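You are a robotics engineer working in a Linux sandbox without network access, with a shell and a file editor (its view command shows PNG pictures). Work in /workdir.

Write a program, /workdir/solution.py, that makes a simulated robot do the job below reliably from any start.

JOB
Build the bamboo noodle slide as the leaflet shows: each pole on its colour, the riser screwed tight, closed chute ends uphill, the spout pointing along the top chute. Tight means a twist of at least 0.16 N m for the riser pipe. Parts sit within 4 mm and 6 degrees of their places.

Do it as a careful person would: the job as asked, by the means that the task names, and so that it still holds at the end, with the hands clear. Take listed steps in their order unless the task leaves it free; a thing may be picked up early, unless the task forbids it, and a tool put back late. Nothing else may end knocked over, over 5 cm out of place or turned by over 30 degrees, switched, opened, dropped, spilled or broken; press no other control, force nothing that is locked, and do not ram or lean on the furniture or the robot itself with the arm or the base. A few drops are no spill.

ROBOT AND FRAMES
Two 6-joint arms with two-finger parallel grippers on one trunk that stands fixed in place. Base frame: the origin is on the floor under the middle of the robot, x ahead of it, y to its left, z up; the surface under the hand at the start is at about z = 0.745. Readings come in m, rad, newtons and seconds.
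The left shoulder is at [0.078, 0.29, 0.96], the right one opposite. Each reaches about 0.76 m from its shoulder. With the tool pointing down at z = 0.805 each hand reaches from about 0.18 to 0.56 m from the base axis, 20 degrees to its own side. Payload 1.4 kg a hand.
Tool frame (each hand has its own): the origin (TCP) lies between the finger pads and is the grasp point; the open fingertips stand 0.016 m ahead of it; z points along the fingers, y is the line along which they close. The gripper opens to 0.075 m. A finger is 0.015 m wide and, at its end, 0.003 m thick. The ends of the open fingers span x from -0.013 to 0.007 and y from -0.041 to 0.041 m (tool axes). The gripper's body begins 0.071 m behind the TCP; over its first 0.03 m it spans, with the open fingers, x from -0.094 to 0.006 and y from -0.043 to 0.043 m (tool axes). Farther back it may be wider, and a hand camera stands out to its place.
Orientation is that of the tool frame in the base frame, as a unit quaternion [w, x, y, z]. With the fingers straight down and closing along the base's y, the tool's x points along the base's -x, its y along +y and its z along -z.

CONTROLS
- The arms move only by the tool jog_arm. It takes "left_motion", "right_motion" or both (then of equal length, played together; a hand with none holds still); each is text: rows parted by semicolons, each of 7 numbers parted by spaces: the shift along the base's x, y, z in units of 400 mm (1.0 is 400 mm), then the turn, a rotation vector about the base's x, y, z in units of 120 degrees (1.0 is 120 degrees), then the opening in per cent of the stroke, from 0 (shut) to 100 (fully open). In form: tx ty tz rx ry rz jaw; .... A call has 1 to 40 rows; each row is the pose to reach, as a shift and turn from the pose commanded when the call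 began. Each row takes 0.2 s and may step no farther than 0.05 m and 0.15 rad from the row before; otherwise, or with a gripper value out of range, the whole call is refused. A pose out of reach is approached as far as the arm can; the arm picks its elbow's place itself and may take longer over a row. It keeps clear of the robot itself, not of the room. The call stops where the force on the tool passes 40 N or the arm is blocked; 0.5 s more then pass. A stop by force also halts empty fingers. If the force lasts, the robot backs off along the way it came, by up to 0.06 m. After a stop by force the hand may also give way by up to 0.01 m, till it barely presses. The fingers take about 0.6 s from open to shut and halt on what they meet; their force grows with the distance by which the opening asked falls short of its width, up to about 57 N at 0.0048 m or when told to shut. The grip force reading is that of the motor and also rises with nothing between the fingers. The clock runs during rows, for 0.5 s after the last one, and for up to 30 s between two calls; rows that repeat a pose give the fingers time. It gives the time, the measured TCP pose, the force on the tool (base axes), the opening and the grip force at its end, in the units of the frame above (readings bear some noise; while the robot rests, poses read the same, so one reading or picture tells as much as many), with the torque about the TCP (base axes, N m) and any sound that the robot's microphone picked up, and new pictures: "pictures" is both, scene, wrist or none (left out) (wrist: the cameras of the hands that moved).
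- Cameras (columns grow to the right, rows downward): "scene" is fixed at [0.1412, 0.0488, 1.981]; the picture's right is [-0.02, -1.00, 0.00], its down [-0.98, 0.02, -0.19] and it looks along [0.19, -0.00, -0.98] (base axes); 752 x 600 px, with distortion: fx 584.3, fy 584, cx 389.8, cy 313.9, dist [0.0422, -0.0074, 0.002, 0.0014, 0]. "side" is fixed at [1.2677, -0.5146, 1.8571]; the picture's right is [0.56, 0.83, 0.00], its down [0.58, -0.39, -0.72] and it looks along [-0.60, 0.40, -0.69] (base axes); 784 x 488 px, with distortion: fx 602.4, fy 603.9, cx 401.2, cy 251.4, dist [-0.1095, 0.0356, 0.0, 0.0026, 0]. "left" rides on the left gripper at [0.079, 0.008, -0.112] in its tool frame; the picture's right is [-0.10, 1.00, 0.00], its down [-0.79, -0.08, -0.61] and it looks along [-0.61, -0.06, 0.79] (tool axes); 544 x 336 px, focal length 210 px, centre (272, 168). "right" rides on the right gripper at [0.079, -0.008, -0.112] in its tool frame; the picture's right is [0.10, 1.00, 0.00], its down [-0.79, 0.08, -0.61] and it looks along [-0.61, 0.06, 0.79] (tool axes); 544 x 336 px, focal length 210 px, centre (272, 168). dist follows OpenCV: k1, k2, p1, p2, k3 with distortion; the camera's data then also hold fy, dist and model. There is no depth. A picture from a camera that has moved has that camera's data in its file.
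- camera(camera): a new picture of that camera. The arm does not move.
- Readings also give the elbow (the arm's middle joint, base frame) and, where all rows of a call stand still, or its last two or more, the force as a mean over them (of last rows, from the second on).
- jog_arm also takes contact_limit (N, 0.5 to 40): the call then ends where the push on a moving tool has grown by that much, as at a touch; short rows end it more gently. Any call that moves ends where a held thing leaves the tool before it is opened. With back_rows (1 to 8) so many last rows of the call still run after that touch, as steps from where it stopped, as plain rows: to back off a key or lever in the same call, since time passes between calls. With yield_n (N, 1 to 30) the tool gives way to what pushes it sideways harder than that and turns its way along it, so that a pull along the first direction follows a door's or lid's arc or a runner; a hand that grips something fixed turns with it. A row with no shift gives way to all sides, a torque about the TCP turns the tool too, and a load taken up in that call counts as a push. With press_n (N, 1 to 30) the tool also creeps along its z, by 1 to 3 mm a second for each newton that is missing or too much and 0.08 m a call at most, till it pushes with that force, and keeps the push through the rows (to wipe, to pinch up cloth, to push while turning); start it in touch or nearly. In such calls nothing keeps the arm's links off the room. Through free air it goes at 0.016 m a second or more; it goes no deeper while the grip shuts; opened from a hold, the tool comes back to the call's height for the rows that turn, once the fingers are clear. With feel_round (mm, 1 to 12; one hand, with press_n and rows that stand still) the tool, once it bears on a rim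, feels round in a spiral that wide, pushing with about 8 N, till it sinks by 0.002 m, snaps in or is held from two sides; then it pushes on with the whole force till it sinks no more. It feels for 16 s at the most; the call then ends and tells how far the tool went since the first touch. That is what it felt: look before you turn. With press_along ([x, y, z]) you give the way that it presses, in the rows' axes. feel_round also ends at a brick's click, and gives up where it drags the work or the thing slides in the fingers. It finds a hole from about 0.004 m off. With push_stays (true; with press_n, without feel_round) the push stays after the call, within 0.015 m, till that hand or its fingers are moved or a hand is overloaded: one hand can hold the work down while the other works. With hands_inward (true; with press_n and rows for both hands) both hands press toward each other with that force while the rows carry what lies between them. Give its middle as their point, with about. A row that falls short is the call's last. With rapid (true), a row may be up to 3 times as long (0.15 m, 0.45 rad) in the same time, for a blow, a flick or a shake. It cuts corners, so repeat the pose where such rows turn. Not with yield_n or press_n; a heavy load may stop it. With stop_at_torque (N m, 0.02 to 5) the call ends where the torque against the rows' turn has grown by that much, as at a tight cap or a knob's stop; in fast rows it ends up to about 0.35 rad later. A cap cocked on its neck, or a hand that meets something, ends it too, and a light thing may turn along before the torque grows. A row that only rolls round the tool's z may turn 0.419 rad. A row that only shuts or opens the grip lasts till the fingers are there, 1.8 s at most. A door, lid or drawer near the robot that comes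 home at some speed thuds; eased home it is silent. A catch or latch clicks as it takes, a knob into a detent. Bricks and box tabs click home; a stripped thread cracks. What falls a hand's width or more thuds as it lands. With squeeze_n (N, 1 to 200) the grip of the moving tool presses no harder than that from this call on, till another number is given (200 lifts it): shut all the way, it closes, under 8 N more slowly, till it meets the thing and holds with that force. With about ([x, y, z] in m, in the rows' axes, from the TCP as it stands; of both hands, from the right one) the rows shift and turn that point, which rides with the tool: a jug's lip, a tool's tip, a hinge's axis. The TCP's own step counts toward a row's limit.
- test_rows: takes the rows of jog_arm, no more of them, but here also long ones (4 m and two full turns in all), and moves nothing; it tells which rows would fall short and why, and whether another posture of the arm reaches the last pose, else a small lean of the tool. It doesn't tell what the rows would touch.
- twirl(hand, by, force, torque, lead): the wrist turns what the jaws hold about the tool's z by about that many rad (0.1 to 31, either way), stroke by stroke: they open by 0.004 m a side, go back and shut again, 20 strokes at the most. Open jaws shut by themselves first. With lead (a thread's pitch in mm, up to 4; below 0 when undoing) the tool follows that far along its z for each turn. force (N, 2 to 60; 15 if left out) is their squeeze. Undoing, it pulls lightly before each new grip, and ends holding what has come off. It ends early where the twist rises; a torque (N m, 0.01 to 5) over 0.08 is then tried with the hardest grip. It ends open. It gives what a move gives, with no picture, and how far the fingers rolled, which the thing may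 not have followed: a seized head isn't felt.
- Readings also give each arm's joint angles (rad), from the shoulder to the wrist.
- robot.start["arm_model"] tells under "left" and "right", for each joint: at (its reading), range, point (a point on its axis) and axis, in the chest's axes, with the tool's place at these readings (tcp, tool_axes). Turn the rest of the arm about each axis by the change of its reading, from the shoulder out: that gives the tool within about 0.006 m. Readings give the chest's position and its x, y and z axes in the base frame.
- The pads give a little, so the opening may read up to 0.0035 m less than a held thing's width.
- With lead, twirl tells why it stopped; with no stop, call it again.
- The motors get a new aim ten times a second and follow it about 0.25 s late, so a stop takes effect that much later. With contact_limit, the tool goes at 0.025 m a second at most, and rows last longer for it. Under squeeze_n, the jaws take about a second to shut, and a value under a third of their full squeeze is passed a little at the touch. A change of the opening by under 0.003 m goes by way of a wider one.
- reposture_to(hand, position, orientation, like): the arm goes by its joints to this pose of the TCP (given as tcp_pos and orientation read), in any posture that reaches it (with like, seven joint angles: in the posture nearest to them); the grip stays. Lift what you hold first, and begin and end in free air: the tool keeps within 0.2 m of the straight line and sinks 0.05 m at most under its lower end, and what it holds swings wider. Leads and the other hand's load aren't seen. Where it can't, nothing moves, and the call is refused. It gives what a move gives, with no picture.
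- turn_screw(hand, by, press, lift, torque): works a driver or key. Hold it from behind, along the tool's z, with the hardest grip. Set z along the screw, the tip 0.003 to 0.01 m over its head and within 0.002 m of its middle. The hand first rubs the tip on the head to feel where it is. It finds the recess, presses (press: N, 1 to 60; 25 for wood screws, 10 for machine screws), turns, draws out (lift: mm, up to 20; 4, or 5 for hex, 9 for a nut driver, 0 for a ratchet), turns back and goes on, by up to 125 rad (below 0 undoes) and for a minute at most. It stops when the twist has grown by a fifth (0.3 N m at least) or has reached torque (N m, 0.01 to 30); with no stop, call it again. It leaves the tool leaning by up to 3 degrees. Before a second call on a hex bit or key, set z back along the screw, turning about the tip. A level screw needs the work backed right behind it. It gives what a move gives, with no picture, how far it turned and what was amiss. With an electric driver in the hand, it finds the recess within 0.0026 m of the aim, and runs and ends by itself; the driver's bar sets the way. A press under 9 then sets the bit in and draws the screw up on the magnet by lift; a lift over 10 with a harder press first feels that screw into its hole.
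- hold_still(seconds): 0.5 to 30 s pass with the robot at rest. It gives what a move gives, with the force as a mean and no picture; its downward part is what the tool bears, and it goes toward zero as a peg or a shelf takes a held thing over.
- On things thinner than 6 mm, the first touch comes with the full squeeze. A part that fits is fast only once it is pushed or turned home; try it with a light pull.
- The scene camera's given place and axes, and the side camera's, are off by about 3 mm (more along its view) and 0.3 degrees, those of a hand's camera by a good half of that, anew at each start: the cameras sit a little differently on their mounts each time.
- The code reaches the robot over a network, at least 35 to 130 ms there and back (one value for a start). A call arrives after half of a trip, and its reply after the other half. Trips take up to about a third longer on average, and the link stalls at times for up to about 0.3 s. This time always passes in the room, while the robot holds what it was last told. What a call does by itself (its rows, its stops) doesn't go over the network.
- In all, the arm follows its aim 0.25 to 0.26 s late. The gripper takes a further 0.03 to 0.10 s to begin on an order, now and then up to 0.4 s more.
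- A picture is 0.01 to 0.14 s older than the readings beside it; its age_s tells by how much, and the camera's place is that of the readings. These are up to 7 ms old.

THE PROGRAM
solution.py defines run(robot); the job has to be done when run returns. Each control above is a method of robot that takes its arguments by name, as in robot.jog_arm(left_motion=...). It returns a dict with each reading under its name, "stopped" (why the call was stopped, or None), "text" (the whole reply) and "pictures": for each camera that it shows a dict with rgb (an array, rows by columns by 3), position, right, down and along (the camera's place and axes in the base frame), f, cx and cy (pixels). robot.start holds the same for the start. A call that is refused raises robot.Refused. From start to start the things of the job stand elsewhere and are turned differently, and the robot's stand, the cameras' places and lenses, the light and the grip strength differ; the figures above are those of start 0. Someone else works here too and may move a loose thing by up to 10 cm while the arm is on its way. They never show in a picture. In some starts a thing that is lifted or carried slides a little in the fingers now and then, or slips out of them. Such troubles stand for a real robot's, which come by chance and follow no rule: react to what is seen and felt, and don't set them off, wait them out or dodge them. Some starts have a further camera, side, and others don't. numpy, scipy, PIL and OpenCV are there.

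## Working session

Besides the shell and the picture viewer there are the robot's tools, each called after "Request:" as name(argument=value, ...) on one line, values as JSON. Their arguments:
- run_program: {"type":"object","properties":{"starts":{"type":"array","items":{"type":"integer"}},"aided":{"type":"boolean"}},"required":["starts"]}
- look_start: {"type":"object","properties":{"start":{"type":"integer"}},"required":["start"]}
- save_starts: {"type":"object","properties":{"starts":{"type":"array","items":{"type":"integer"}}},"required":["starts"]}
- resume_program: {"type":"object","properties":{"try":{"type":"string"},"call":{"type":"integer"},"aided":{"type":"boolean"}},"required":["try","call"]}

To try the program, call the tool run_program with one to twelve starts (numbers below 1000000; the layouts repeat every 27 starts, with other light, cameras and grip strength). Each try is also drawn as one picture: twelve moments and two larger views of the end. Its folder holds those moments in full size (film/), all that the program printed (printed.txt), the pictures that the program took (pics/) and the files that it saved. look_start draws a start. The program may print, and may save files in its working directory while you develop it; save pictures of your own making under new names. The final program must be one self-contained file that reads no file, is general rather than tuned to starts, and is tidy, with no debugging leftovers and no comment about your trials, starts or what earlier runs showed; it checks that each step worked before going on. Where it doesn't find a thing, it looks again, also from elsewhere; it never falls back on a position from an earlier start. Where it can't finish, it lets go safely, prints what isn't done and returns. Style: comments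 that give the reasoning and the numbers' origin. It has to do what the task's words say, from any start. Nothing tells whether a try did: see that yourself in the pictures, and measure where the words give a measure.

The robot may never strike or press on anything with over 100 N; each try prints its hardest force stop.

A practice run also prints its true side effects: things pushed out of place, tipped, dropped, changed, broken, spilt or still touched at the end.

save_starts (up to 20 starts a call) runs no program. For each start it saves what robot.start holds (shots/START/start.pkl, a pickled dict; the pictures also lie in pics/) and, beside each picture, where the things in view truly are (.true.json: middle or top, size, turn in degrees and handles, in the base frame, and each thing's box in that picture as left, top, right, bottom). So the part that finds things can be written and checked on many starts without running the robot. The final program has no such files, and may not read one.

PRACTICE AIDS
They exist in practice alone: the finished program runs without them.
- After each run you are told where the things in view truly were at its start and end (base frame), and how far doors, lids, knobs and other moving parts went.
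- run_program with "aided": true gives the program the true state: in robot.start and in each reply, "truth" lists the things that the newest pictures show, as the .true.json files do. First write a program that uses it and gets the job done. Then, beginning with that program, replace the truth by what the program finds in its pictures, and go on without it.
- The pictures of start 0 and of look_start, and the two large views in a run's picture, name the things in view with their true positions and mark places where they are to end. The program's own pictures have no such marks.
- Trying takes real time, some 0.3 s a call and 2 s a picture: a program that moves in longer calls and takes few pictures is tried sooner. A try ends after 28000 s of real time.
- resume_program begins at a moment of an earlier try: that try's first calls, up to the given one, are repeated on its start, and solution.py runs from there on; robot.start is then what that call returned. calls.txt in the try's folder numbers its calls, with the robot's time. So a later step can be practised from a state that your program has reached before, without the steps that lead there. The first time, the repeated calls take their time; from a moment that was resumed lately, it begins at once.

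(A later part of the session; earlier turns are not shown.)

```bash
cd /workdir; cat m/50_world.py m/55_sites.py; cat dry.py
```

```text
# ------------------------------------------------------------------------------------------- world

BENCH_SHAPE = Shape(box((0.15, -0.7, 0.7), (0.85, 1.0, TABLE_Z), "bench"))
SHELF = (-0.2, -0.44, 0.796), (0.166, 0.44, 0.858)      # the arms stand on it; it overhangs the bench
SHELF_SHAPE = Shape(box(*SHELF, "robot"))


class World:
    """The robot and the things around it, as far as they are known."""

    def __init__(self, start):
        self.belief = belief = Belief()
        self.arms = [Arm(belief, "left"), Arm(belief, "right")]
        self.read(start)
        self.surveying = True
        self.cameras = {}
        for name, picture in start["pictures"].items():
            camera = self.cameras[name] = Body(belief, name)
            camera.grey, camera.greys, camera.looks = None, [], 0
            arm = {a.name: a for a in self.arms}.get(name)
            if arm:
                mount = inv(arm.as_read(arm.q)) @ given_pose(picture)
                camera.put(arm, arm.pose() @ mount, spread([0.002] * 3, [0.003] * 3))
                arm.camera = camera
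            else:
                camera.put(None, given_pose(picture), spread(0.003, 0.003, 0.005, [0.004] * 3))
        self.board, self.rack, self.leaflet, self.riser, self.tub, self.strainer, self.spout = (
            Body(belief, name, kind()) for name, kind in (
                ("board", board_kind), ("rack", rack_kind), ("leaflet", leaflet_kind), ("riser", riser_kind),
                ("tub", tub_kind), ("strainer", strainer_kind), ("spout", spout_kind)))
        self.poles = {c: Body(belief, c + " pole", pole_kind(c)) for c in PEGS}
        self.chutes = {s: Body(belief, s + " chute", chute_kind(s)) for s in CHUTE_LONG}
        self.forks = [Body(belief, "fork", fork_kind()) for _ in PEGS]
        self.things = [self.board, self.rack, self.leaflet, self.riser, self.tub, self.strainer, self.spout,
                       *self.poles.values(), *self.chutes.values(), *self.forks]
        for name, pipe in {**self.poles, "riser": self.riser}.items():
            pipe.parent, pipe.T = self.rack, shift(*RACK_SLOTS[name], RACK_THICK)
            pipe.loosen(spread(0.0007, 0.0007, 0.0003, 0.008, 0.008, 0))

    def read(self, reply):
        for arm in self.arms:
            arm.read(reply)

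    def other(self, arm):
        return self.arms[arm is self.arms[0]]

    def known(self, but=()):
        return [b for b in self.things if b.root().T is not None and b not in but]

    def robot_shapes(self, camera):
        fingers = [f for arm in self.arms for f in arm.fingers()]
        return fingers + [s for arm in self.arms for s in arm.hull(arm is not camera.parent)]

    def rays(self, view, first):
        return Rays(view, first + view.robot + [(BENCH_SHAPE, np.eye(4)), (SHELF_SHAPE, np.eye(4))])

    def scenery(self, but=()):
        return [(b.kind.shape, b.pose()) for b in self.known(but)]

    def balance(self, view):
        """Learns the camera's colour for the bench: the commonest near-grey where it should be."""
        bare = self.rays(view, self.scenery()).image(6)[1] == BENCH
        L = np.log(cv2.blur(view.rgb, (3, 3))[::6, ::6][bare] + 4)
        chroma, middle = -np.diff(L), np.zeros(2)
        for width in (0.22, 0.12, 0.07):
            near = (norm(chroma - middle) < width) & (L[:, 1] > 3.6) & (L[:, 1] < 5.2)
            if near.sum() < 30:
                break
            middle = np.median(chroma[near], 0)
        else:
            level = np.percentile(L[near, 1], 60)
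            view.camera.greys.append((near.sum(), level + middle[0], level, level - middle[1]))
        greys = np.array(view.camera.greys or [(1, 4.4, 4.4, 4.4)])
        view.camera.grey = np.average(greys[:, 1:], 0, greys[:, 0]).astype(np.float32)

    def view(self, name, picture):
        view = View(picture, self.cameras[name])
        view.robot, view.camera.lens = self.robot_shapes(view.camera), view
        if len(view.camera.greys) < 8:
            self.balance(view)
        return view

    def observe(self, view):
        """Corrects the whole belief by a picture of the present moment."""
        camera, belief, bodies = view.camera, self.belief, self.known()
        taken = np.zeros(len(belief.P))
        camera.looks += 1
        reach, doubted = 30, set()
        for last in (False, False, False, True):
            view.T, view.robot = camera.pose(), self.robot_shapes(camera)
            shapes = self.scenery()
            rays = self.rays(view, shapes)
            nodes = list(enumerate(bodies))
            if camera.parent and camera.looks <= 4:
                # Its own fingers show how a hand's camera sits on its mount.
                first = len(bodies) + 2 * self.arms.index(camera.parent)
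                nodes += [(first, camera.parent), (first + 1, camera.parent)]
            pairs = [(node, Trace(rays, i, *(shapes + view.robot)[i])) for i, node in nodes if node not in doubted]
            pairs = [(node, trace) for node, trace in pairs if trace.count >= 8]
            if not pairs:
                return view
            back, moves = adjoint(inv(view.T)), camera.jacobian()
            step, loss, ys = align([t for _, t in pairs], [back @ (node.jacobian() - moves) for node, _ in pairs],
                                   belief.P, taken, reach)
            belief.correct(step - taken)
            taken = step
            widest = max(trace.reach for _, trace in pairs)
            reach = max(2, widest / 3)
            for (node, trace), y in zip(pairs, ys):
                hits, count = trace.confirmed(y)
                view.seen[node] = hits, count
            failed = {node for node, _ in pairs if node in bodies and view.seen[node][0] < 0.3 * view.seen[node][1]}
            if widest < 4:
                if not failed:
                    break
                doubted |= failed
        belief.P -= loss
        belief.P = (belief.P + belief.P.T) / 2
        view.T = camera.pose()
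        return view

    def foresee(self, arm, q, bodies, A):
        """The variance of A times the state that would be left after a look from this posture."""
        camera, known, P = arm.camera, self.known(), self.belief.P
        now, arm.q = arm.q, q
        view = copy.copy(camera.lens)
        view.T, view.robot = camera.pose(), self.robot_shapes(camera)
        rays, moves = self.rays(view, self.scenery()), camera.jacobian()
        arm.q = now
        for body in bodies:
            trace = Trace(rays, known.index(body), body.kind.shape, body.pose())
            if trace.count >= 8:
                JP = np.pad(adjoint(inv(view.T)) @ (body.jacobian() - moves), ((0, 1), (0, 0)))
                S, JP = JP @ P @ JP.T + trace.floor, JP @ P
                H = (trace.J.T * trace.weight * trace.telling / 2) @ trace.J
                P = P - JP.T @ np.linalg.solve(np.eye(7) + H @ S, H) @ JP
        return np.trace(A @ P @ A.T)
# ------------------------------------------------------------------------------------------- sites

class Site:
    """Where a part belongs: a pose on a support, and how far it slides down into it. Along the guided
    axes a peg or a fork leaves it no choice."""

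    def __init__(self, support, local, depth=0.0, guided=(0, 1), threaded=False):
        self.support, self.local, self.depth, self.guided, self.threaded = support, local, depth, guided, threaded
        self.tries, self.tight, self.passed = 0, False, False

    def pose(self):
        return self.local if self.support is None else self.support.pose() @ self.local

    def on_board(self):
        """Its pose if all that lies under it were exactly in place."""
        return self.support.site.on_board() @ self.local if self.support.site else self.pose()

    def miss(self, part, frame=None):
        """The part's pose in the site's frame, turned to the nearest of the ways that look alike."""
        return part.kind.like(inv(self.pose() if frame is None else frame) @ part.pose(), np.eye(4))

    def fits(self, part):
        """The task allows 4 mm and 6 degrees. Some of that is kept for errors of sight: less with each
        try, and none once the part has passed. Along a guided axis half of a miss is such an error."""
        if part.site is not self or self.threaded:
            return part.site is self and self.tight
        kept, middle = 0 if self.passed else max(1.2 - 0.2 * self.tries, 0), part.kind.shape.middle
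        misses = np.array([self.miss(part), self.miss(part, self.on_board())])
        off = (apply(misses, middle) - middle) * [0.5 if axis in self.guided else 1 for axis in range(3)]
        return norm(off).max() < 0.004 - 0.0015 * kept and norm(rotvec(misses)).max() < (6 - 1.5 * kept) * DEG

    def doubt(self, part):
        """How the state moves the part against the site, as a twist about the part's foot."""
        J = part.jacobian() - (0 if self.support is None else self.support.jacobian())
        return adjoint(inv(part.pose())) @ J


# The leaflet's chutes in its order: the upper and the lower fork that each lies in, and how far the foot
# of its closed end stands out uphill of the upper one, as measured in the leaflet's plan.
RUNS = {"medium": ("red", "post", 0.0487), "short": ("blue", "white", 0.0358), "long": ("yellow", "black", 0.0539)}


def chute_place(size):
    upper, lower, overhang = RUNS[size]
    a, b = (np.r_[PEGS.get(k, POST), POLE_LONG.get(k, POST_HIGH) + SADDLE_HIGH] for k in (upper, lower))
    slope = math.asin(unit(a - b)[2])
    # It rests on the downhill edge of each saddle, 11 mm from the saddle's middle.
    frame = shift(*a + 0.011 * math.tan(slope) * UP) @ turn(2, math.atan2(*(b - a)[1::-1])) @ turn(1, slope)
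    return frame @ shift(CHUTE_LONG[size] / 2 - overhang / math.cos(slope))


@contextmanager
def as_built(steps):
    """Lets the parts of these steps seem to be in their sites for a while."""
    pairs = [(site, parts[k % len(parts)]) for step in steps for k, (site, parts) in enumerate(step)]
    now = [(part.parent, part.T) for _, part in pairs]
    for site, part in pairs:
        part.parent, part.T = site.support, site.local
    yield
    for (_, part), (parent, T) in zip(pairs, now):
        part.parent, part.T = parent, T


def leaflet_steps(world):
    """The leaflet's steps in order. Each lists its sites, and for each site the parts that fit it."""
    board = world.board
    riser = [(Site(board, shift(*STUD, FLANGE_HIGH), STUD_HIGH - FLANGE_HIGH, threaded=True), [world.riser])]
    # The tall poles stand farthest away and come first, so that no hand has to reach over a near one.
    order = sorted(PEGS, key=POLE_LONG.get, reverse=True)
    ways = {c: turn(2, heading(chute_place(size))) for size, run in RUNS.items() for c in run[:2]}
    poles = [(Site(board, shift(*PEGS[c]), PEG_HIGH), [world.poles[c]]) for c in order]
    forks = [(Site(world.poles[c], shift(z=POLE_LONG[c]) @ ways[c], PIN_HIGH), world.forks) for c in order]
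    # The tub has 4 mm of play between its cleats, and so has the strainer, which hangs by its rim.
    tub = [(Site(board, shift(*TUB_SEAT), 0.0, ()), [world.tub])]
    strainer = [(Site(world.tub, shift(z=TUB_HIGH - STRAINER_HIGH + RIM_THICK), 0.0, ()), [world.strainer])]
    chutes = [[(Site(board, chute_place(size), 0.0, (1,)), [world.chutes[size]])] for size in RUNS]
    spout = [(Site(world.riser, shift(z=RISER_LONG) @ turn(2, heading(chute_place("long"))), NIPPLE_HIGH), [world.spout])]
    return [riser, poles, forks, tub, strainer, *chutes, spout]
"""dry run: perfect kinematics, no pictures"""
exec(open('/workdir/dev.py').read())
import traceback
orient=strayed=lambda *a:None
Wrench.tighten=lambda s:setattr(s.site,'tight',True)
class Fake:
    Refused=KeyError
    def __init__(s,st): s.start=st;s.n=0;s.clock=0;s.t0=time.time();s.tr=0;s.pics=0
    def put(s,*a): pass
class Blind:
    seen={}
class Dry(Builder):
    def look(s,*names): SPY.pics+=len(names);s.views=[Blind() for n in names];return s.views
    def jog(s,arm,postures,**o):
        assert np.isfinite(postures).all()
        SPY.n+=1;SPY.clock+=.7+.2*len(postures);arm.q=arm.aimed=np.array(postures[-1])
        room=Room(s.world,arm)
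        arm.width=arm.opening or (arm.grip.width if arm.load else getattr(s,'next_width',.022))
        return True
    def take(s,part,hold): s.next_width=hold.grip.width;super().take(part,hold)
    def release(s,arm,site,*a):
        p=arm.load;super().release(arm,site,*a);p.put(site.support,site.pose(),np.zeros((6,6)))
    def confirm(s,*a): return True
    def check_chutes(s): pass
    def relocate(s,*a): pass
    def hunt(s,p): raise Trouble('hunt')
for s in map(int,sys.argv[1:]):
    st=loadstart(s);SPY=Fake(st);b=Dry(SPY);w=b.world=layout(s);b.steps=w.steps=leaflet_steps(w);lines=[]
    def note(*a): lines.append(re.sub(r'(\d\.\d{4})\d+',r'\1',' '.join(map(str,a))))
    import builtins;P=builtins.print;print=lambda *a:None
    for c in w.cameras: w.view(c,st['pictures'][c])
    for a in w.arms: a.load=None;a.opening=a.width=STROKE
    for t in w.things: t.site=None
    t=time.time()
    import signal;signal.signal(signal.SIGALRM,lambda *a:1/0);signal.alarm(200)
    try: b.build()
    except Exception: P(traceback.format_exc())
    open('v/dry%d.txt'%s,'w').write('\n'.join(lines))
    P(s,'%ds cpu, %d calls %d s sim %d pics, %d transfers'%(time.time()-t,SPY.n,SPY.clock,SPY.pics,sum('RESULT' in l for l in lines)),'left:',[p[0].name for _,p in b.open_sites()],[l for l in lines if 'TROUBLE' in l],flush=True)
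```

```bash
cd /workdir; cat m/60_plan.py
```

```text
# ---------------------------------------------------------------------------------------- planning

FURNITURE = [block(*SHELF), drum(0.045, 0.8, 2.0, -0.01),
             drum(0.06, 0.8, 1.0, 0.06, 0.3), drum(0.06, 0.8, 1.0, 0.06, -0.3),
             # Other people's work stands beyond these lines.
             block((0.15, 0.78, 0.6), (2, 2, 1.05)), block((0.15, -2, 0.6), (2, -0.7, 1.05))]
FAR = 0.04                                    # larger gaps are not told apart
JOINT_REACH = np.array([0.5, 0.5, 0.45, 0.3, 0.22, 0.14])     # rough lever of each joint


def gaps(solids, points, radii):
    """Gap between each ball and the nearest solid; points is (..., balls, 3)."""
    P, r = points.reshape(-1, 3), np.broadcast_to(radii, points.shape[:-1]).ravel()
    gap = np.full(len(P), FAR)
    if not len(P):
        return gap.reshape(points.shape[:-1])
    lo, hi = (P - r[:, None] - FAR).T.copy(), (P + r[:, None] + FAR).T.copy()
    least, most = lo.min(1), hi.max(1)
    for T, half, corner, pad in solids:
        extent = np.abs(T[:3, :3]) @ half + pad
        a, b = T[:3, 3] - extent, T[:3, 3] + extent
        if (a > most).any() or (b < least).any():
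            continue
        k = np.flatnonzero((lo[2] < b[2]) & (lo[1] < b[1]) & (hi[1] > a[1]) & (lo[0] < b[0]) & (hi[0] > a[0]))
        d = np.abs((P[k] - T[:3, 3]) @ T[:3, :3]) - half + [corner, corner, 0]
        flat = np.hypot(*np.maximum(d[:, :2], 0).T) + np.minimum(d[:, :2].max(1), 0) - corner
        full = np.hypot(np.maximum(flat, 0), np.maximum(d[:, 2], 0)) + np.minimum(np.maximum(flat, d[:, 2]), 0)
        gap[k] = np.minimum(gap[k], full - pad - r[k])
    return gap.reshape(points.shape[:-1])


def placed(solids, T):
    return [s._replace(T=T @ s.T) for s in solids]


def capsule(a, b, r):
    return Solid(along(a, b), np.array([0, 0, math.dist(a, b) / 2]), 0.0, r)


def arm_solids(arm, q, opening):
    frames = arm.links(q)
    solids = [s for link, a, b, r in RODS + [UPPER_ARM] for s in placed([capsule(a, b, r)], frames[link])]
    hand = [block((-0.094, -0.048, -0.098), (0.007, 0.048, -0.066))]
    for (z0, back, thick), (z1, _, _) in zip(FINGER, FINGER[1:]):
        hand += [block((back, y, z0), (0.007, y + thick, z1)) for y in (opening / 2, -opening / 2 - thick)]
    return solids + placed(hand, frames[6])


ARM_BALLS = [(link, beads(a, b, r)) for link, a, b, r in RODS if link < 6]
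FINGER_COUNT = 2 * len(FINGER_BALLS)


class Room:
    """What one arm has to keep off."""

    def __init__(self, world, arm, but=(), extra=(), alone=False, berth=0.0):
        self.arm, other = arm, world.other(arm)
        bodies = [b for b in world.known(but) if b.parent is not arm and not (alone and b.parent is other)]
        self.solids = FURNITURE + [s for b in bodies for s in placed(b.kind.solids, b.pose())] + list(extra)
        theirs = [] if alone else arm_solids(other, other.q, other.width)
        self.opaque = self.solids + theirs
        self.solids += [s._replace(pad=s.pad + berth) for s in theirs]
        # As long as things are missing, the room that they may take up is shunned.
        if world.leaflet.T is None or world.rack.T is None:
            self.solids.append(block((0.55 if world.rack.T is not None else 0.39, -1, 0.6), (2, 1, 1.03)))
        if world.surveying:
            self.solids.append(block((0.15, -1, 0.6), (2, 1, 0.8 if world.board.T is not None else 0.87)))

    def gap(self, q, opening, load=None):
        """Least gap at each posture. The load is given as balls in the tool frame.

        The fingertips are placed more exactly than the rest, which therefore counts as fatter."""
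        frames = self.arm.links(q)
        balls = hand_balls(0.0)
        balls[FINGER_COUNT:, 3] += 0.003
        part = np.zeros(len(balls))
        part[:FINGER_COUNT] = np.sign(balls[:FINGER_COUNT, 1]) / 2
        if load is not None:
            balls, part = np.vstack([balls, load]), np.r_[part, np.zeros(len(load))]
        tool = frames[..., 6, :, :]
        points = apply(tool, balls[:, :3]) + tool[..., None, :3, 1] * (np.asarray(opening)[..., None] * part)[..., None]
        upper = apply(inv(frames[..., 1, :, :]), points)
        upper[..., 2] -= upper[..., 2].clip(0, 0.264)
        own = (norm(upper) - balls[:, 3] - UPPER_ARM[3]).min(-1)
        points = np.concatenate([points] + [apply(frames[..., k, :, :], b[:, :3]) for k, b in ARM_BALLS], -2)
        radii = np.concatenate([balls[:, 3]] + [b[:, 3] + 0.005 for _, b in ARM_BALLS])
        # Heights are known best of all, so for the fingertips a gap to the bench counts threefold.
        over = points[..., 2] - radii - TABLE_Z
        over[..., :FINGER_COUNT] *= 3
        return np.minimum(np.minimum(gaps(self.solids, points, radii), over).min(-1), own)


def load_balls(arm):
    if arm.load is None:
        return None
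    balls = arm.load.kind.balls
    return np.c_[apply(arm.load.T, balls[:, :3]), balls[:, 3]]


def span(a, b):
    return norm((b - a) * JOINT_REACH)


def route(room, start, goal, opening, load=None):
    """Postures between which the arm can move straight by its joints, or None.

    Where the straight way is barred, a tree of free moves is grown from each end until they meet."""
    arm, ends, rng = room.arm, np.array([start, goal]), np.random.default_rng(0)
    at_ends, widening = room.gap(ends, opening, load), 0.08
    # The command leads the soft joints, so a way keeps off their stops and off a straight elbow.
    lo, hi = np.maximum(LOWEST + 0.17, [-9, -9, 0.8, -9, -9, -9]), HIGHEST - 0.17

    def free_part(a, b):
        """The postures from a toward b, as far as they are free, and whether that is all the way."""
        q = np.linspace(a, b, int(span(a, b) / 0.012) + 2)[1:]
        # 18 mm are kept for the arm's lag, and less only next to an end that has less.
        wanted = np.minimum(0.018, (at_ends - 0.002 + widening * span(q[:, None], ends)).min(1))
        # Over the shoulder's own axis the first joint would be left to chance.
        wrist = apply(inv(arm.shoulder @ turn(2, q[:, 0])) @ arm.chain(q)[:, 4], np.zeros(3))
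        n = np.cumprod((room.gap(q, opening, load) > wanted) & (wrist[:, 0] > 0.06)).sum()
        return q[:n], n == len(q)

    def grow(tree, target):
        stem = tree[span(np.array([branch[-1] for branch in tree]), target).argmin()]
        q, reached = free_part(stem[-1], target)
        tree += [stem + [node] for node in q[::-5][::-1]]
        return reached and tree[-1]

    def somewhere(size):
        q = start + rng.uniform(-0.5, 1.5, 6 if rng.random() < 0.5 else 1).clip(0, 1) * (goal - start)
        lifted, ok = arm.solve(shift(*size * (unit(rng.normal(size=3)) + 0.6 * UP)) @ arm.links(q)[6])
        q = lifted if ok and rng.random() < 0.5 else q + rng.normal(size=6) * size * [2, 2, 2, 3, 2, 2]
        return q.clip(lo, hi)

    if free_part(start, goal)[1]:
        return ends
    trees = [[start]], [[goal]]
    for k in range(1200):
        if k % 200 == 0:
            # Most ways lead over the things, so each tree gets a trunk that rises straight up. The way
            # out of a pocket stays narrow for a while, so each round asks less of it than the last.
            for tree, end in zip(trees, ends):
                trunk, ok = arm.solve(shift(z=np.arange(1, 8) * 0.04) @ arm.links(end)[6])
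                widening = 0.08 / (1 + k / 200)
                for q in trunk[ok].clip(np.minimum(lo, end), np.maximum(hi, end)):
                    grow(tree, q)
        grow(trees[k % 2], somewhere(rng.uniform(0.02, min(0.1 + k / 400, 0.35))))
        met = grow(trees[1 - k % 2], trees[k % 2][-1][-1])
        if met:
            break
    else:
        return None
    way = trees[0][-1] + trees[1][-1][-2::-1]
    for _ in range(40):
        i, j = np.sort(rng.integers(len(way) - 1, size=2))
        a, b = (way[n] + rng.random() * (way[n + 1] - way[n]) for n in (i, j))
        if i < j and free_part(a, b)[1]:
            way[i + 1:j + 1] = a, b
    short, i = [start], 0
    while i < len(way) - 1:
        i = next(j for j in range(len(way) - 1, i, -1) if j == i + 1 or free_part(way[i], way[j])[1])
        short.append(way[i])
    return np.array(short)


def strain(arm, q):
    """Cost of a posture near a joint's stop or with the elbow nearly straight."""
    return np.maximum(0.3 - arm.slack(q), 0) * 3 + np.maximum(0.9 - q[..., 2], 0) * 2


def crowding(gap):
    return np.where(gap > 0.002, 0.004 / np.maximum(gap, 0.002) - 0.1, np.inf)


RISE, BACK_OFF = 0.04, 0.055

# A grip put to use at a site: the tool's pose is the site's, times copy, times the grip's own.
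# The open hand comes from the offset way_in; slide is the part's way out from under the shelf.
# "before" is the same grip at the site that the part comes from.
Hold = namedtuple("Hold", "cost arm grip copy way_in slide before", defaults=[None] * 4)


def way_from_under(solids, kind, T):
    """The level move that gets a part out from under the shelf and keeps best off other things."""
    points = apply(T, kind.shape.points)
    under = points[(np.abs(points[:, 1]) < SHELF[1][1] + 0.01) & (points[:, 2] < SHELF[0][2] + 0.003)]
    need = SHELF[1][0] + 0.016 - under[:, 0].min(initial=1)
    if need < 0.01:
        return np.zeros(3)
    ways = need * np.c_[np.ones(9), np.linspace(-1.2, 1.2, 9), np.zeros(9)]
    balls = apply(T, kind.balls[:, :3]) + ways[:, None, None] * np.array([0.5, 1])[:, None, None]
    free = gaps(solids, balls, kind.balls[:, 3]).min((1, 2))
    return ways[np.argmax(np.minimum(free, 0.012) - 0.1 * norm(ways))]


def holds(world, part, site, offers, taking=False, held=False):
    """Those of the offered holds that work at the site, with its cost added, the cheapest first.

    Taking and putting down are the same path, run both ways: the open hand comes in or leaves
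    along its own z or upright, and the closed hand lifts or lowers the part upright."""
    kind, T, found = part.kind, site.pose(), []
    copy_, skew = grid(np.arange(len(kind.copies)), kind.skews if taking and T[2, 2] > 0.9 else [0.0])
    copies, own = kind.copies[copy_] @ turn(2, skew), placed(kind.solids, T)
    top = apply(T, kind.shape.points)[:, 2].max()
    body = hand_balls(0.0)[FINGER_COUNT:]
    # A grip that is yet to be made needs some room for the way that it turns out.
    spare = not held
    # The strainer is gripped just over the tub's rim, so the tub that it is in must not count against it.
    harmless = [part] + [world.tub] * (world.tub.T is not None and math.dist(world.tub.middle(), T[:3, 3]) < 0.02)
    for arm in world.arms:
        mine = [hold for hold in offers if hold.arm is arm]
        if not mine:
            continue
        tools = T @ copies[:, None] @ np.array([hold.grip.T for hold in mine])
        q, ok = arm.solve(tools, 0.02 + 0.05 * spare)
        if spare:
            ok[ok] = gaps(own, apply(tools[ok], body[:, :3]), body[:, 3]).min(-1) > 0.008
        if not ok.any():
            continue
        (c, g), q = np.nonzero(ok), q[ok]
        room = Room(world, arm, harmless, alone=True)
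        opening = np.minimum(np.array([hold.grip.opening for hold in mine])[g] + 0.06 * np.abs(skew[c]), STROKE)
        allowance = 0.002 * (not spare)
        gap = room.gap(q, opening) + allowance
        if taking:
            # The shutting fingers must not catch a neighbour along with the part.
            gap[room.gap(q, np.array([hold.grip.width for hold in mine])[g]) < -0.001] = -1
        c, g, q, opening, gap = (a[gap > 0.002] for a in (c, g, q, opening, gap))
        if not len(c):
            continue
        tool = tools[c, g]

        def sweep(steps):
            postures, fine = arm.solve(shift(*np.moveaxis(np.array(steps), -1, 0)) @ tool, 0.015 + 0.035 * spare)
            return np.where(fine.all(0), room.gap(postures, opening).min(0) + allowance, -1), postures[-1]

        ways = np.array([-BACK_OFF * tool[:, :3, 2], np.tile(BACK_OFF * UP, (len(tool), 1))])
        free = np.array([sweep([way * share for share in (0.3, 0.65, 1)])[0] for way in ways])
        # Upright, the fingers only get clear of the part if they hold it near its top.
        free[1, (tool[:, 2, 3] < top - 0.035) | (np.abs(tool[:, 2, 1]) > 0.1) | (skew[c] != 0)] = -1
        way_in = ways[(free[1] > free[0] + 0.002) * 1, np.arange(len(tool))]
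        slide = way_from_under(room.solids[1:], kind, T) if taking else np.zeros(3)
        lifted, high = sweep([[slide + share * RISE * UP] for share in (0.0 if slide.any() else 0.5, 1)])
        # Where the way on upward is barred, the hand is in a pocket that may have no way out.
        pocket = crowding(room.gap(arm.solve(shift(*slide + 2.2 * RISE * UP) @ tool)[0], opening))
        cost = (np.array([hold.cost for hold in mine])[g] + crowding(np.min([gap, free.max(0), lifted], 0))
                + np.minimum(pocket, 0.5) + np.maximum(strain(arm, q), strain(arm, high)) + 2.5 * np.abs(skew[c]))
        order = np.argsort(cost)[:np.isfinite(cost).sum()]
        for k in order[np.unique(g[order], return_index=True)[1]]:
            grip = mine[g[k]].grip._replace(opening=opening[k])
            found.append(Hold(cost[k], arm, grip, copies[c[k]], way_in[k], slide, mine[g[k]]))
    return sorted(found, key=lambda hold: hold.cost)


def level_under(world, xy, but=()):
    """Height of the surface that a thing at these places would rest on."""
    z = np.full(len(xy), TABLE_Z)
    for body in (world.board, world.rack):
        if body.T is not None and body not in but:
            plate = body.kind.solids[0]
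            local = apply(inv(body.pose() @ plate.T), np.c_[xy, z])
            z[(np.abs(local[:, :2]) < plate.half[:2]).all(1)] = (body.pose() @ plate.T)[2, 3] + plate.half[2]
    return z


def stations(world, part, rests, rng, shunned=()):
    """Free places on the bench or the board at which a part can be set down to be gripped anew."""
    kind, (x, y) = part.kind, world.board.T[:2, 3]
    plates = (world.board, world.rack)
    solids = [s for b in world.known([part]) for s in placed(b.kind.solids[b in plates:], b.pose())] + list(shunned)
    # The bench is sure to reach this far around the board.
    lo, hi = np.array([max(x - 0.125, SHELF[1][0] + 0.01), y - 0.46]), np.array([x + 0.3, y + 0.5])
    for _ in range(8000):
        T = shift(*rng.uniform(lo, hi)) @ turn(2, rng.uniform(-PI, PI)) @ rests[rng.integers(len(rests))]
        balls, r = apply(T, kind.balls[:, :3]), kind.balls[:, 3:]
        rim = np.vstack([balls[:, :2] + (r + 0.006) * way for way in ((1, 0), (-1, 0), (0, 1), (0, -1))])
        level = level_under(world, rim)
        if np.ptp(level) == 0 and (rim > lo).all() and (rim < hi).all():
            column = balls + UP * (level[0] + np.array([0, 0.03, 0.06]))[:, None, None]
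            if gaps(solids, column, r[:, 0]).min() > 0.015:
                yield Site(None, shift(z=level[0]) @ T)


# One transfer of a part: the hold is the one at the site, and its "before" the one to take it with.
Move = namedtuple("Move", "cost part site hold")
REGRIP = 1.2                                   # what setting a part down and taking it again costs


def lies_over(world, part):
    """A thing that lies on or over this part, so that lifting would drive the two into each other."""
    balls = apply(part.pose(), part.kind.balls[:, :3]) + UP * np.linspace(0, RISE + 0.01, 6)[:, None, None]
    for other in world.known([part]):
        gap = gaps(placed(other.kind.solids, other.pose()), balls, part.kind.balls[:, 3]).min(1)
        if gap.min() < min(gap[0], 0) - 0.005:
            return other
    return None


def all_offers(world, part, rng, whim=0.0):
    return [Hold(grip.cost + whim * rng.random(), arm, grip) for arm in world.arms for grip in part.kind.grips]


def ways_to_take(world, part, offers):
    return [] if lies_over(world, part) else holds(world, part, Site(None, part.pose()), offers, taking=True)


def steady_rests(kind):
    """The tallest pipes would not stand safely on their own."""
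    return [rest for rest in kind.rests if kind.shape.middle[2] < 0.1 or rest[2, 2] < 0.5]


def set_aside(world, part, taken, rng, held=False):
    """The cheapest move of the part, with one of these holds, to any free place; or None."""
    rests = steady_rests(part.kind)
    for some in (rests[:1], rests) if taken else ():
        moves = [Move(hold.cost, part, site, hold) for site in islice(stations(world, part, some, rng), 150)
                 for hold in holds(world, part, site, taken, held=held)[:1]]
        if moves:
            return min(moves, key=lambda move: move.cost)
    return None


def dig_out(world, part, rng):
    """The first move toward getting a part into the open: its own, or one of what hinders it most."""
    tried = []

    def ways_without(others):
        poses = [other.T for other in others]
        for other in others:
            other.T = None
        count = len(ways_to_take(world, part, offers))
        for other, T in zip(others, poses):
            other.T = T
        return count

    def relief(other):
        return ways_without([other]) - math.dist(other.middle(), part.middle()) + 0.1 * (other in world.chutes.values())

    while part not in tried and part.kind.balls is not None:
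        tried.append(part)
        offers = all_offers(world, part, rng)
        move = set_aside(world, part, ways_to_take(world, part, offers), rng)
        near = [b for b in world.known(tried + [world.riser, part.parent]) if b.kind.balls is not None
                and math.dist(b.middle()[:2], part.middle()[:2]) < 0.1 + b.kind.shape.radius]
        # Nothing is taken down for a part that could not be gripped in the open either.
        if move or not near or not ways_without(near):
            return move
        part = lies_over(world, part) or max(near, key=relief)
    return None


def next_move(world, part, goal, rng, whim=0.0, direct=True, regrip=True):
    """The first transfer on the cheapest way to the goal, or None. Whim varies a second try."""
    offers, held = all_offers(world, part, rng, whim), part.parent in world.arms
    if held:
        taken = [Hold(0.0, part.parent, part.parent.grip._replace(T=inv(part.T)))]
    else:
        taken = ways_to_take(world, part, offers)

    def moves_to(site, then=0.0):
        return [Move(hold.cost + then, part, site, hold) for hold in holds(world, part, site, taken, held=held)[:1]]

    moves = moves_to(goal) if direct else []
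    if not regrip or not taken or (moves and moves[0].cost < taken[0].cost + REGRIP + held):
        return moves[0] if moves else None
    onward, steady = holds(world, part, goal, offers), steady_rests(part.kind)
    # Each round allows for one more change of grip.
    for rests in (steady[:1], steady, steady):
        further = {}
        for k, site in enumerate(islice(stations(world, part, rests, rng), 300)):
            for up in holds(world, part, site, onward)[:1]:
                moves += moves_to(site, REGRIP + up.cost)
                for hold in [] if moves else holds(world, part, site, offers):
                    cost = min(hold.cost + REGRIP + up.cost, further.get(id(hold.before), Hold(np.inf, None, None)).cost)
                    further[id(hold.before)] = hold.before._replace(cost=cost)
            if moves and min(move.cost for move in moves) < taken[0].cost + REGRIP + 0.8 + k / 40:
                break
        if moves:
            break
        onward = onward + list(further.values())
    if held and not moves:
        return set_aside(world, part, taken, rng, held)
    return min(moves, key=lambda move: move.cost, default=None)
```

```bash
cd /workdir; cat m/72_lookout.py m/80_screw.py
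```

```text
# ----------------------------------------------------------------------------------------- looking

def tally(body, views):
    """Edge points of the body that the pictures confirm, and those that they ought to show."""
    return np.sum([view.seen.get(body, (0, 0)) for view in views], 0)


class Lookout(Rig):
    """Finds the things and keeps track of them."""

    def confirm(self, body, views, slack):
        """Whether the pictures show the body where it is believed, or else within the slack of that."""
        hits, count = tally(body, views)
        if hits >= 0.55 * count:
            T = slipped(self.world, body, views, slack)
            if T is None:
                return True
            say('slipped', body.name, untwist(inv(body.pose()) @ T))
        else:
            found = refit(self.world, body, views, slack)
            say('refit', body.name, hits, count, found[1:], untwist(inv(body.pose()) @ found.T))
            if found.edges < max(0.55, hits / count + 0.1):
                return hits >= 0.4 * count
            T = found.T
        T = grounded(self.world, body, views, body.kind.like(T, body.pose()))
        say('grounded', untwist(inv(body.pose()) @ T))
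        body.put(body.parent, T, slack / 50)
        for view in views:
            self.world.observe(view)
        return True

    def overview(self):
        for arm in self.world.arms:
            self.park(arm)
        return self.look(*self.fixed)

    def peer(self, target, **how):
        """A close picture of the point by the nearer hand, or else by the other."""
        for arm in sorted(self.world.arms, key=lambda arm: math.dist(arm.shoulder[:3, 3], target)):
            self.park(self.world.other(arm))
            views = self.glance(arm, target, **how)
            if views:
                break
        return views

    def survey(self):
        """Finds the things from above, then looks at them from close by, which also trues the arms."""
        world = self.world
        left, right = world.arms
        for arm in world.arms:
            self.park(arm)
        find(world, world.board, [self.shoot(name) for name in self.fixed], area=((0.2, -0.25), (0.55, 0.4)))
        if world.board.T is None:
            self.hunt(world.board)
        find_all(world, self.look(*self.fixed))
        if world.rack.T is None:
            self.hunt(world.rack)
        views = self.look(*self.fixed)
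        board, rack = world.board.pose(), world.rack.pose()
        for arm, targets in ((left, apply(board, [(0, 0.1, 0.02), (0.05, 0.4, 0.02), (0.22, 0.25, 0.02), (0.2, 0, 0.02)])),
                             (right, [apply(board, (0, -0.1, 0.02)),
                                      *apply(rack, [(-0.2, 0, 0.04), (0, -0.14, 0.03), (0.11, 0, 0.03), (0.05, 0.14, 0.03)])])):
            for target in targets:
                views += self.glance(arm, target, far=0.4)
            self.park(arm)
        find_all(world, views)
        world.surveying = False
        say('missing', [b.name for b in world.things if b.T is None])

    def follow(self, plate, views):
        """Searches for the board or the rack with all that stands on it. Tells whether it has moved."""
        was, plate.T = plate.T, None
        found = search(self.world, plate, views, area=around(was[:3, 3]), yaws=(heading(was) - 0.6, heading(was) + 0.6))
        plate.T = was
        if not convincing(found) or math.dist(found.T[:3, 3], was[:3, 3]) < 0.008:
            return False
        say('follow', plate.name, untwist(inv(was) @ found.T), found[1:])
        plate.lay(found.T, 0.005, 0.02)
        self.look(*self.fixed)
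        return True

    def check_board(self, views):
        """All ways lead round the board, so nothing moves on while its place is in doubt."""
        board = self.world.board
        if self.confirm(board, views, board.lying(0.008, 0.03)):
            return
        if self.follow(board, views + self.look(*self.fixed)):
            raise Trouble("the board has moved")
        hits, count = tally(board, self.views)
        if hits < 0.2 * count:
            raise Halt("the board is not where it was")

    def locate(self, part, views, area):
        """Searches the area for a part that may have fallen, and makes sure of it from close by."""
        world, middle = self.world, part.kind.shape.middle
        guess, part.lost_at = search_fallen(world, part, views, area), None
        if not convincing(guess, 0.25):
            return False
        at = apply(guess.T, middle)
        close = self.peer(at) + self.peer(at)
        found = search_fallen(world, part, views[-4:] + close, around(at, 0.06))
        mark(world, 'locate')
        say('locate', part.name, at, len(close), found[1:], found.T is not None and (apply(found.T, middle), found.T[:3, 2]))
        if convincing(found, 0.5):
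            part.lay(found.T, 0.003, 0.03)
            part.loosen(part.own(spread(0, 0, 0.001, 0.02, 0.02, 0), shift(*part.middle())))
            part.ends_seen = 0.0
            self.look(*[view.camera.name for view in close[-1:]], *self.fixed)
        return part.T is not None

    def relocate(self, body, views):
        """Searches for a thing that the pictures do not show in its place."""
        world, plates = self.world, (self.world.board, self.world.rack)
        if body.root() in plates and (self.follow(body.root(), views + self.look(*self.fixed)) or body in plates):
            return
        views, site = views + self.overview(), body.site
        for rider in world.known():
            if rider.parent is body:
                rider.put(None, rider.pose(), rider.lying(0.005, 0.05))
                rider.site = None
        body.lose()
        if self.locate(body, views, around(body.lost_at)) and site and site.support.T is not None:
            # It may turn out to be in its site after all.
            if norm(site.miss(body)[:2, 3]) < 0.005 and abs(site.miss(body)[2, 3]) < max(site.depth, 0.01):
                body.put(site.support, body.kind.like(body.pose(), site.pose()), 9 * spread([0.0005] * 3, [0.008] * 3))
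                body.site = site

    def hunt(self, part):
        """Searches for a missing part: from above, then by hand, first where nothing could be seen."""
        world, views = self.world, self.overview()
        cells = np.c_[tuple(grid(*(np.arange(a + 0.03, b, 0.03) for a, b in zip(*BENCH_AREA))))]
        cells = np.c_[cells, level_under(world, cells) + 0.015]
        centre = cells.mean(0) if world.board.T is None else world.board.T[:3, 3]
        want, fresh, area = np.exp(-(norm(cells - centre) / 0.45) ** 4), views, BENCH_AREA
        if world.leaflet.T is not None:
            behind = apply(inv(world.leaflet.T), cells)
            want[(behind[:, 0] > 0) & (np.abs(behind[:, 1]) < 0.23)] = 0
        near = norm(cells[:, None] - cells) < 0.05
        for _ in range(14):
            if fresh and (find(world, part, fresh) or (part.kind.balls is not None and self.locate(part, fresh, area))):
                return
            for view in fresh:
                P = apply(inv(view.T), cells)
                want[view.shows(P) & (world.rays(view, world.scenery()).at(view.pixels(P))[0] > P[:, 2] - 0.01)] *= 0.2
            k = np.argmax(near @ want)
            want[near[k]] *= 0.3
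            fresh, area = self.peer(cells[k], far=0.4), around(cells[k], 0.2)
            say('hunt', part.name, cells[k], len(fresh))
        raise Trouble("the %s is not found" % part.name)

    def examine(self, body):
        """Looks at a thing from close by, and searches for it if it is not there."""
        # It is at its ends that a chute shows whether it has slid.
        for spot in body.kind.balls[[0, -1], :3] if body in self.world.chutes.values() else [body.kind.shape.middle]:
            body.loosen(body.wobble())
            views = self.peer(apply(body.pose(), spot), near=0.16, through=[body])
            say('examine', body.name, tally(body, views))
            if views and not self.confirm(body, views, body.lying(0.012, 0.15) + 25 * body.wobble()):
                self.relocate(body, views)
                break

    def inspect(self):
        """Looks from above whether all is still where it was."""
        views = self.overview()
        low = []  #dev
        for body in self.world.known():
            hits, count = tally(body, views)
            if body in (self.world.board, self.world.rack) and hits < 0.4 * count and self.follow(body, views):
                return self.inspect()
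            low += ['%s %d/%d' % (body.name, hits, count)] * bool(hits < 0.5 * count)  #dev
            if count > 20 and hits < 0.25 * count and body is not self.world.leaflet:
                self.examine(body)
        say('inspect', low)
        # A chute that has slid lengthwise, or a part that a touch has turned on its pin, still matches
        # with most of its edges.
        for chute in self.world.chutes.values():
            if chute.T is not None and chute.site is None and strayed(self.world, chute, views, SLIDE, 7, 12) is not None:
                say('slid', chute.name)
                self.relocate(chute, views)
        for part in (*self.world.forks, self.world.spout):
            T = strayed(self.world, part, views, SWIVEL, 7, 5) if part.site else None
            if T is not None:
                say('swivelled', part.name, part.parent.name, untwist(inv(part.pose()) @ T)[5] / DEG)
                part.put(part.parent, T, spread(0.001, 0.001, 0.0003, 0.008, 0.008, 0.04))
                self.examine(part)
                say(' then', part.site and rotvec(part.site.miss(part)) / DEG)
        for part in self.world.things:
            if part.lost_at is not None:
                self.locate(part, views, around(part.lost_at, 0.2))
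        for chute in self.world.chutes.values():
            for view in views if chute.T is not None and chute.ends_seen < 4 else []:
                orient(self.world, chute, view)

    def check_chutes(self):
        """Looks at the ends of the loose chutes from close by till it is clear which chute is which,
        and which of its ends is the closed one."""
        world, views = self.world, list(self.views)
        loose = [c for c in world.chutes.values() if c.T is not None and c.site is None]
        ends = sorted((apply(c.pose(), c.kind.balls[end, :3]) for c in loose for end in (0, -1)), key=lambda end: end[0])
        for end in ends * 2:
            lead, loose = sort_chutes(world, views), [c for c in world.chutes.values() if c.T is not None and c.site is None]
            say('chutes', lead, [c.ends_seen for c in loose])
            if lead > 30 and all(chute.ends_seen > 1.5 for chute in loose):
                return
            for view in self.peer(end, through=loose):
                views.append(view)
                for chute in loose:
                    orient(world, chute, view)
# ---------------------------------------------------------------------------------------- screwing

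def widest_sweep(world, axis):
    """The arm and the grip with which the riser can be turned farthest in one go, and the headings
    between which."""
    kind, yaws, body = world.riser.kind, degrees(-170, 170, 5), hand_balls(0.0)[FINGER_COUNT:]
    grips = [g for g in kind.grips if gaps(kind.solids, apply(g.T, body[:, :3]), body[:, 3]).min() > 0.012]
    best = 0, None, None, None
    for arm in world.arms:
        q, ok = arm.solve(axis @ turn(2, yaws)[:, None] @ np.array([g.T for g in grips]), 0.25)
        ok[ok] = Room(world, arm, [world.riser], alone=True).gap(q[ok], grips[0].opening) > 0.015
        for grip, column in zip(grips, ok.T):
            run = max(np.split(np.arange(len(yaws)), np.flatnonzero(np.diff(column)) + 1), key=lambda k: column[k].sum())
            if column[run].sum() > best[0]:
                best = len(run), arm, grip, yaws[run[[-1, 0]]]
    if best[0] < 10:
        raise Trouble("no hand can turn the riser")
    return best[1:]


class Wrench:
    """Screws the riser onto its stud, stroke by stroke, gripping it from the side.

    The pads slip on the cane at about 0.01 N m for each newton of squeeze, so the squeeze limits the
    twist like a torque wrench. The full 57 N would drag the loose board round."""

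    LIGHT, FIRM, FIRMEST = 10, 30, 45
    TIGHT = 0.2                                # the task's 0.16 N m and the error of the mean reading

    def __init__(self, hands, site):
        self.hands, self.world, self.site, self.riser = hands, hands.world, site, hands.world.riser
        self.arm, self.grip, self.sweep = widest_sweep(self.world, shift(z=self.height()) @ site.pose())
        self.other = self.world.other(self.arm)
        say('sweep', self.arm.name, self.grip.T[2, 3], np.arccos(-self.grip.T[2, 2]) / DEG, self.sweep / DEG)

    def height(self):
        return self.site.miss(self.riser)[2, 3]

    def tool(self, yaw, drop=0.0):
        return shift(z=self.height() - drop) @ self.site.pose() @ turn(2, yaw) @ self.grip.T

    def swing(self, to, drop=0.0):
        """Takes the hand round the riser to this heading."""
        arm, shares = self.arm, np.linspace(0, 1, 25)[1:]
        now = heading(inv(self.site.pose()) @ arm.links(arm.aimed)[6] @ inv(self.grip.T))
        q = arm.solve(self.tool(now + shares * (to - now), shares * drop))[0]
        self.hands.jog(arm, paced(arm, np.vstack([arm.aimed, q]), 0.05))

    def stroke(self, stops, squeeze, drop=0.0):
        """Turns clockwise from the first of these headings through the others and gives the torque at
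        each. Without squeeze the jaws stay open, and the torque is the joints' own friction."""
        hands, arm, board, torques = self.hands, self.arm, self.world.board, []
        self.swing(stops[0])
        hands.settle(arm, self.tool(stops[0]), 0.0015)
        if squeeze:
            hands.jaws(arm, 0.0, squeeze_n=squeeze)
            if abs(arm.width - self.grip.width) > 0.004:
                raise Trouble("the riser does not lie well in the fingers")
        for yaw in stops[1:]:
            self.swing(yaw, drop)
            torques.append(arm.moment[2])
        hands.jaws(arm, self.grip.opening)
        self.riser.loosen(spread(0.0002, 0.0002, 0.001, 0.003, 0.003, 0))
        board.loosen(board.wobble())
        views = hands.look(arm.name, self.other.name)
        if not (hands.confirm(board, views, board.lying(0.006, 0.03)) and hands.confirm(self.riser, views, 25 * self.riser.wobble())):
            raise Trouble("the riser is not where it should be")
        say('stroke', squeeze, arm.force, np.round(torques, 2), self.site.miss(self.riser)[:3, 3] * 1e3, board.T[:2, 3], heading(board.T), tally(self.riser, views))
        return np.array(torques)

    def tighten(self):
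        squeeze, friction, turn_per_stroke, heights = self.FIRM, None, np.ptp(self.sweep), []
        # Tightening goes in eight short steps, each of which gives a reading.
        stops = self.sweep.mean() + np.linspace(0.5, -0.5, 9) * min(turn_per_stroke, 80 * DEG)
        # The thread is some 8 mm long, with a pitch of 2 mm: seven turns leave plenty to spare.
        for _ in np.arange(0, 14 * PI, turn_per_stroke):
            self.stroke(self.sweep, self.LIGHT, 0.003)
            heights.append(self.height())
            # Heights can look 3 mm off, so a riser that has stopped sinking is tried as well.
            stalled = len(heights) > 3 and heights[-4] - heights[-1] < 0.0005
            if heights[-1] > (0.005 if stalled else 0.0018):
                continue
            if friction is None:
                friction = self.stroke(stops, 0)
            torque = (self.stroke(stops, squeeze) - friction)[2:].mean()
            say('torque', torque)
            if torque > self.TIGHT:
                # Seated on its flange it stands exactly on the stud's axis.
                self.riser.put(self.site.support, self.site.pose(), spread(0.0002, 0.0002, 0.0004, 0.002, 0.002, 0))
                self.site.tight = True
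                return
            if torque > self.TIGHT / 2:
                squeeze = min(squeeze + 5, self.FIRMEST)
        raise Trouble("the riser does not come tight")

    def screw(self):
        hands, arm, middle = self.hands, self.arm, self.sweep.mean()
        hands.park(self.other)
        arm.opening = self.grip.opening
        hands.travel(arm, arm.solve(self.tool(middle) @ shift(z=-BACK_OFF))[0])
        for back in (BACK_OFF / 2, 0):
            hands.look(arm.name)
            hands.step(arm, self.tool(middle) @ shift(z=-back))
        try:
            swept = [s for q in arm.solve(self.tool(np.linspace(*self.sweep, 9)))[0] for s in arm_solids(arm, q, arm.opening)]
            hands.watch(self.other, self.riser, self.site, swept)
            hands.look(arm.name, self.other.name)
            self.tighten()
        finally:
            hands.jaws(arm, self.grip.opening)
            self.swing(middle)
            hands.retreat(arm, -BACK_OFF * arm.pose()[:3, 2])
```

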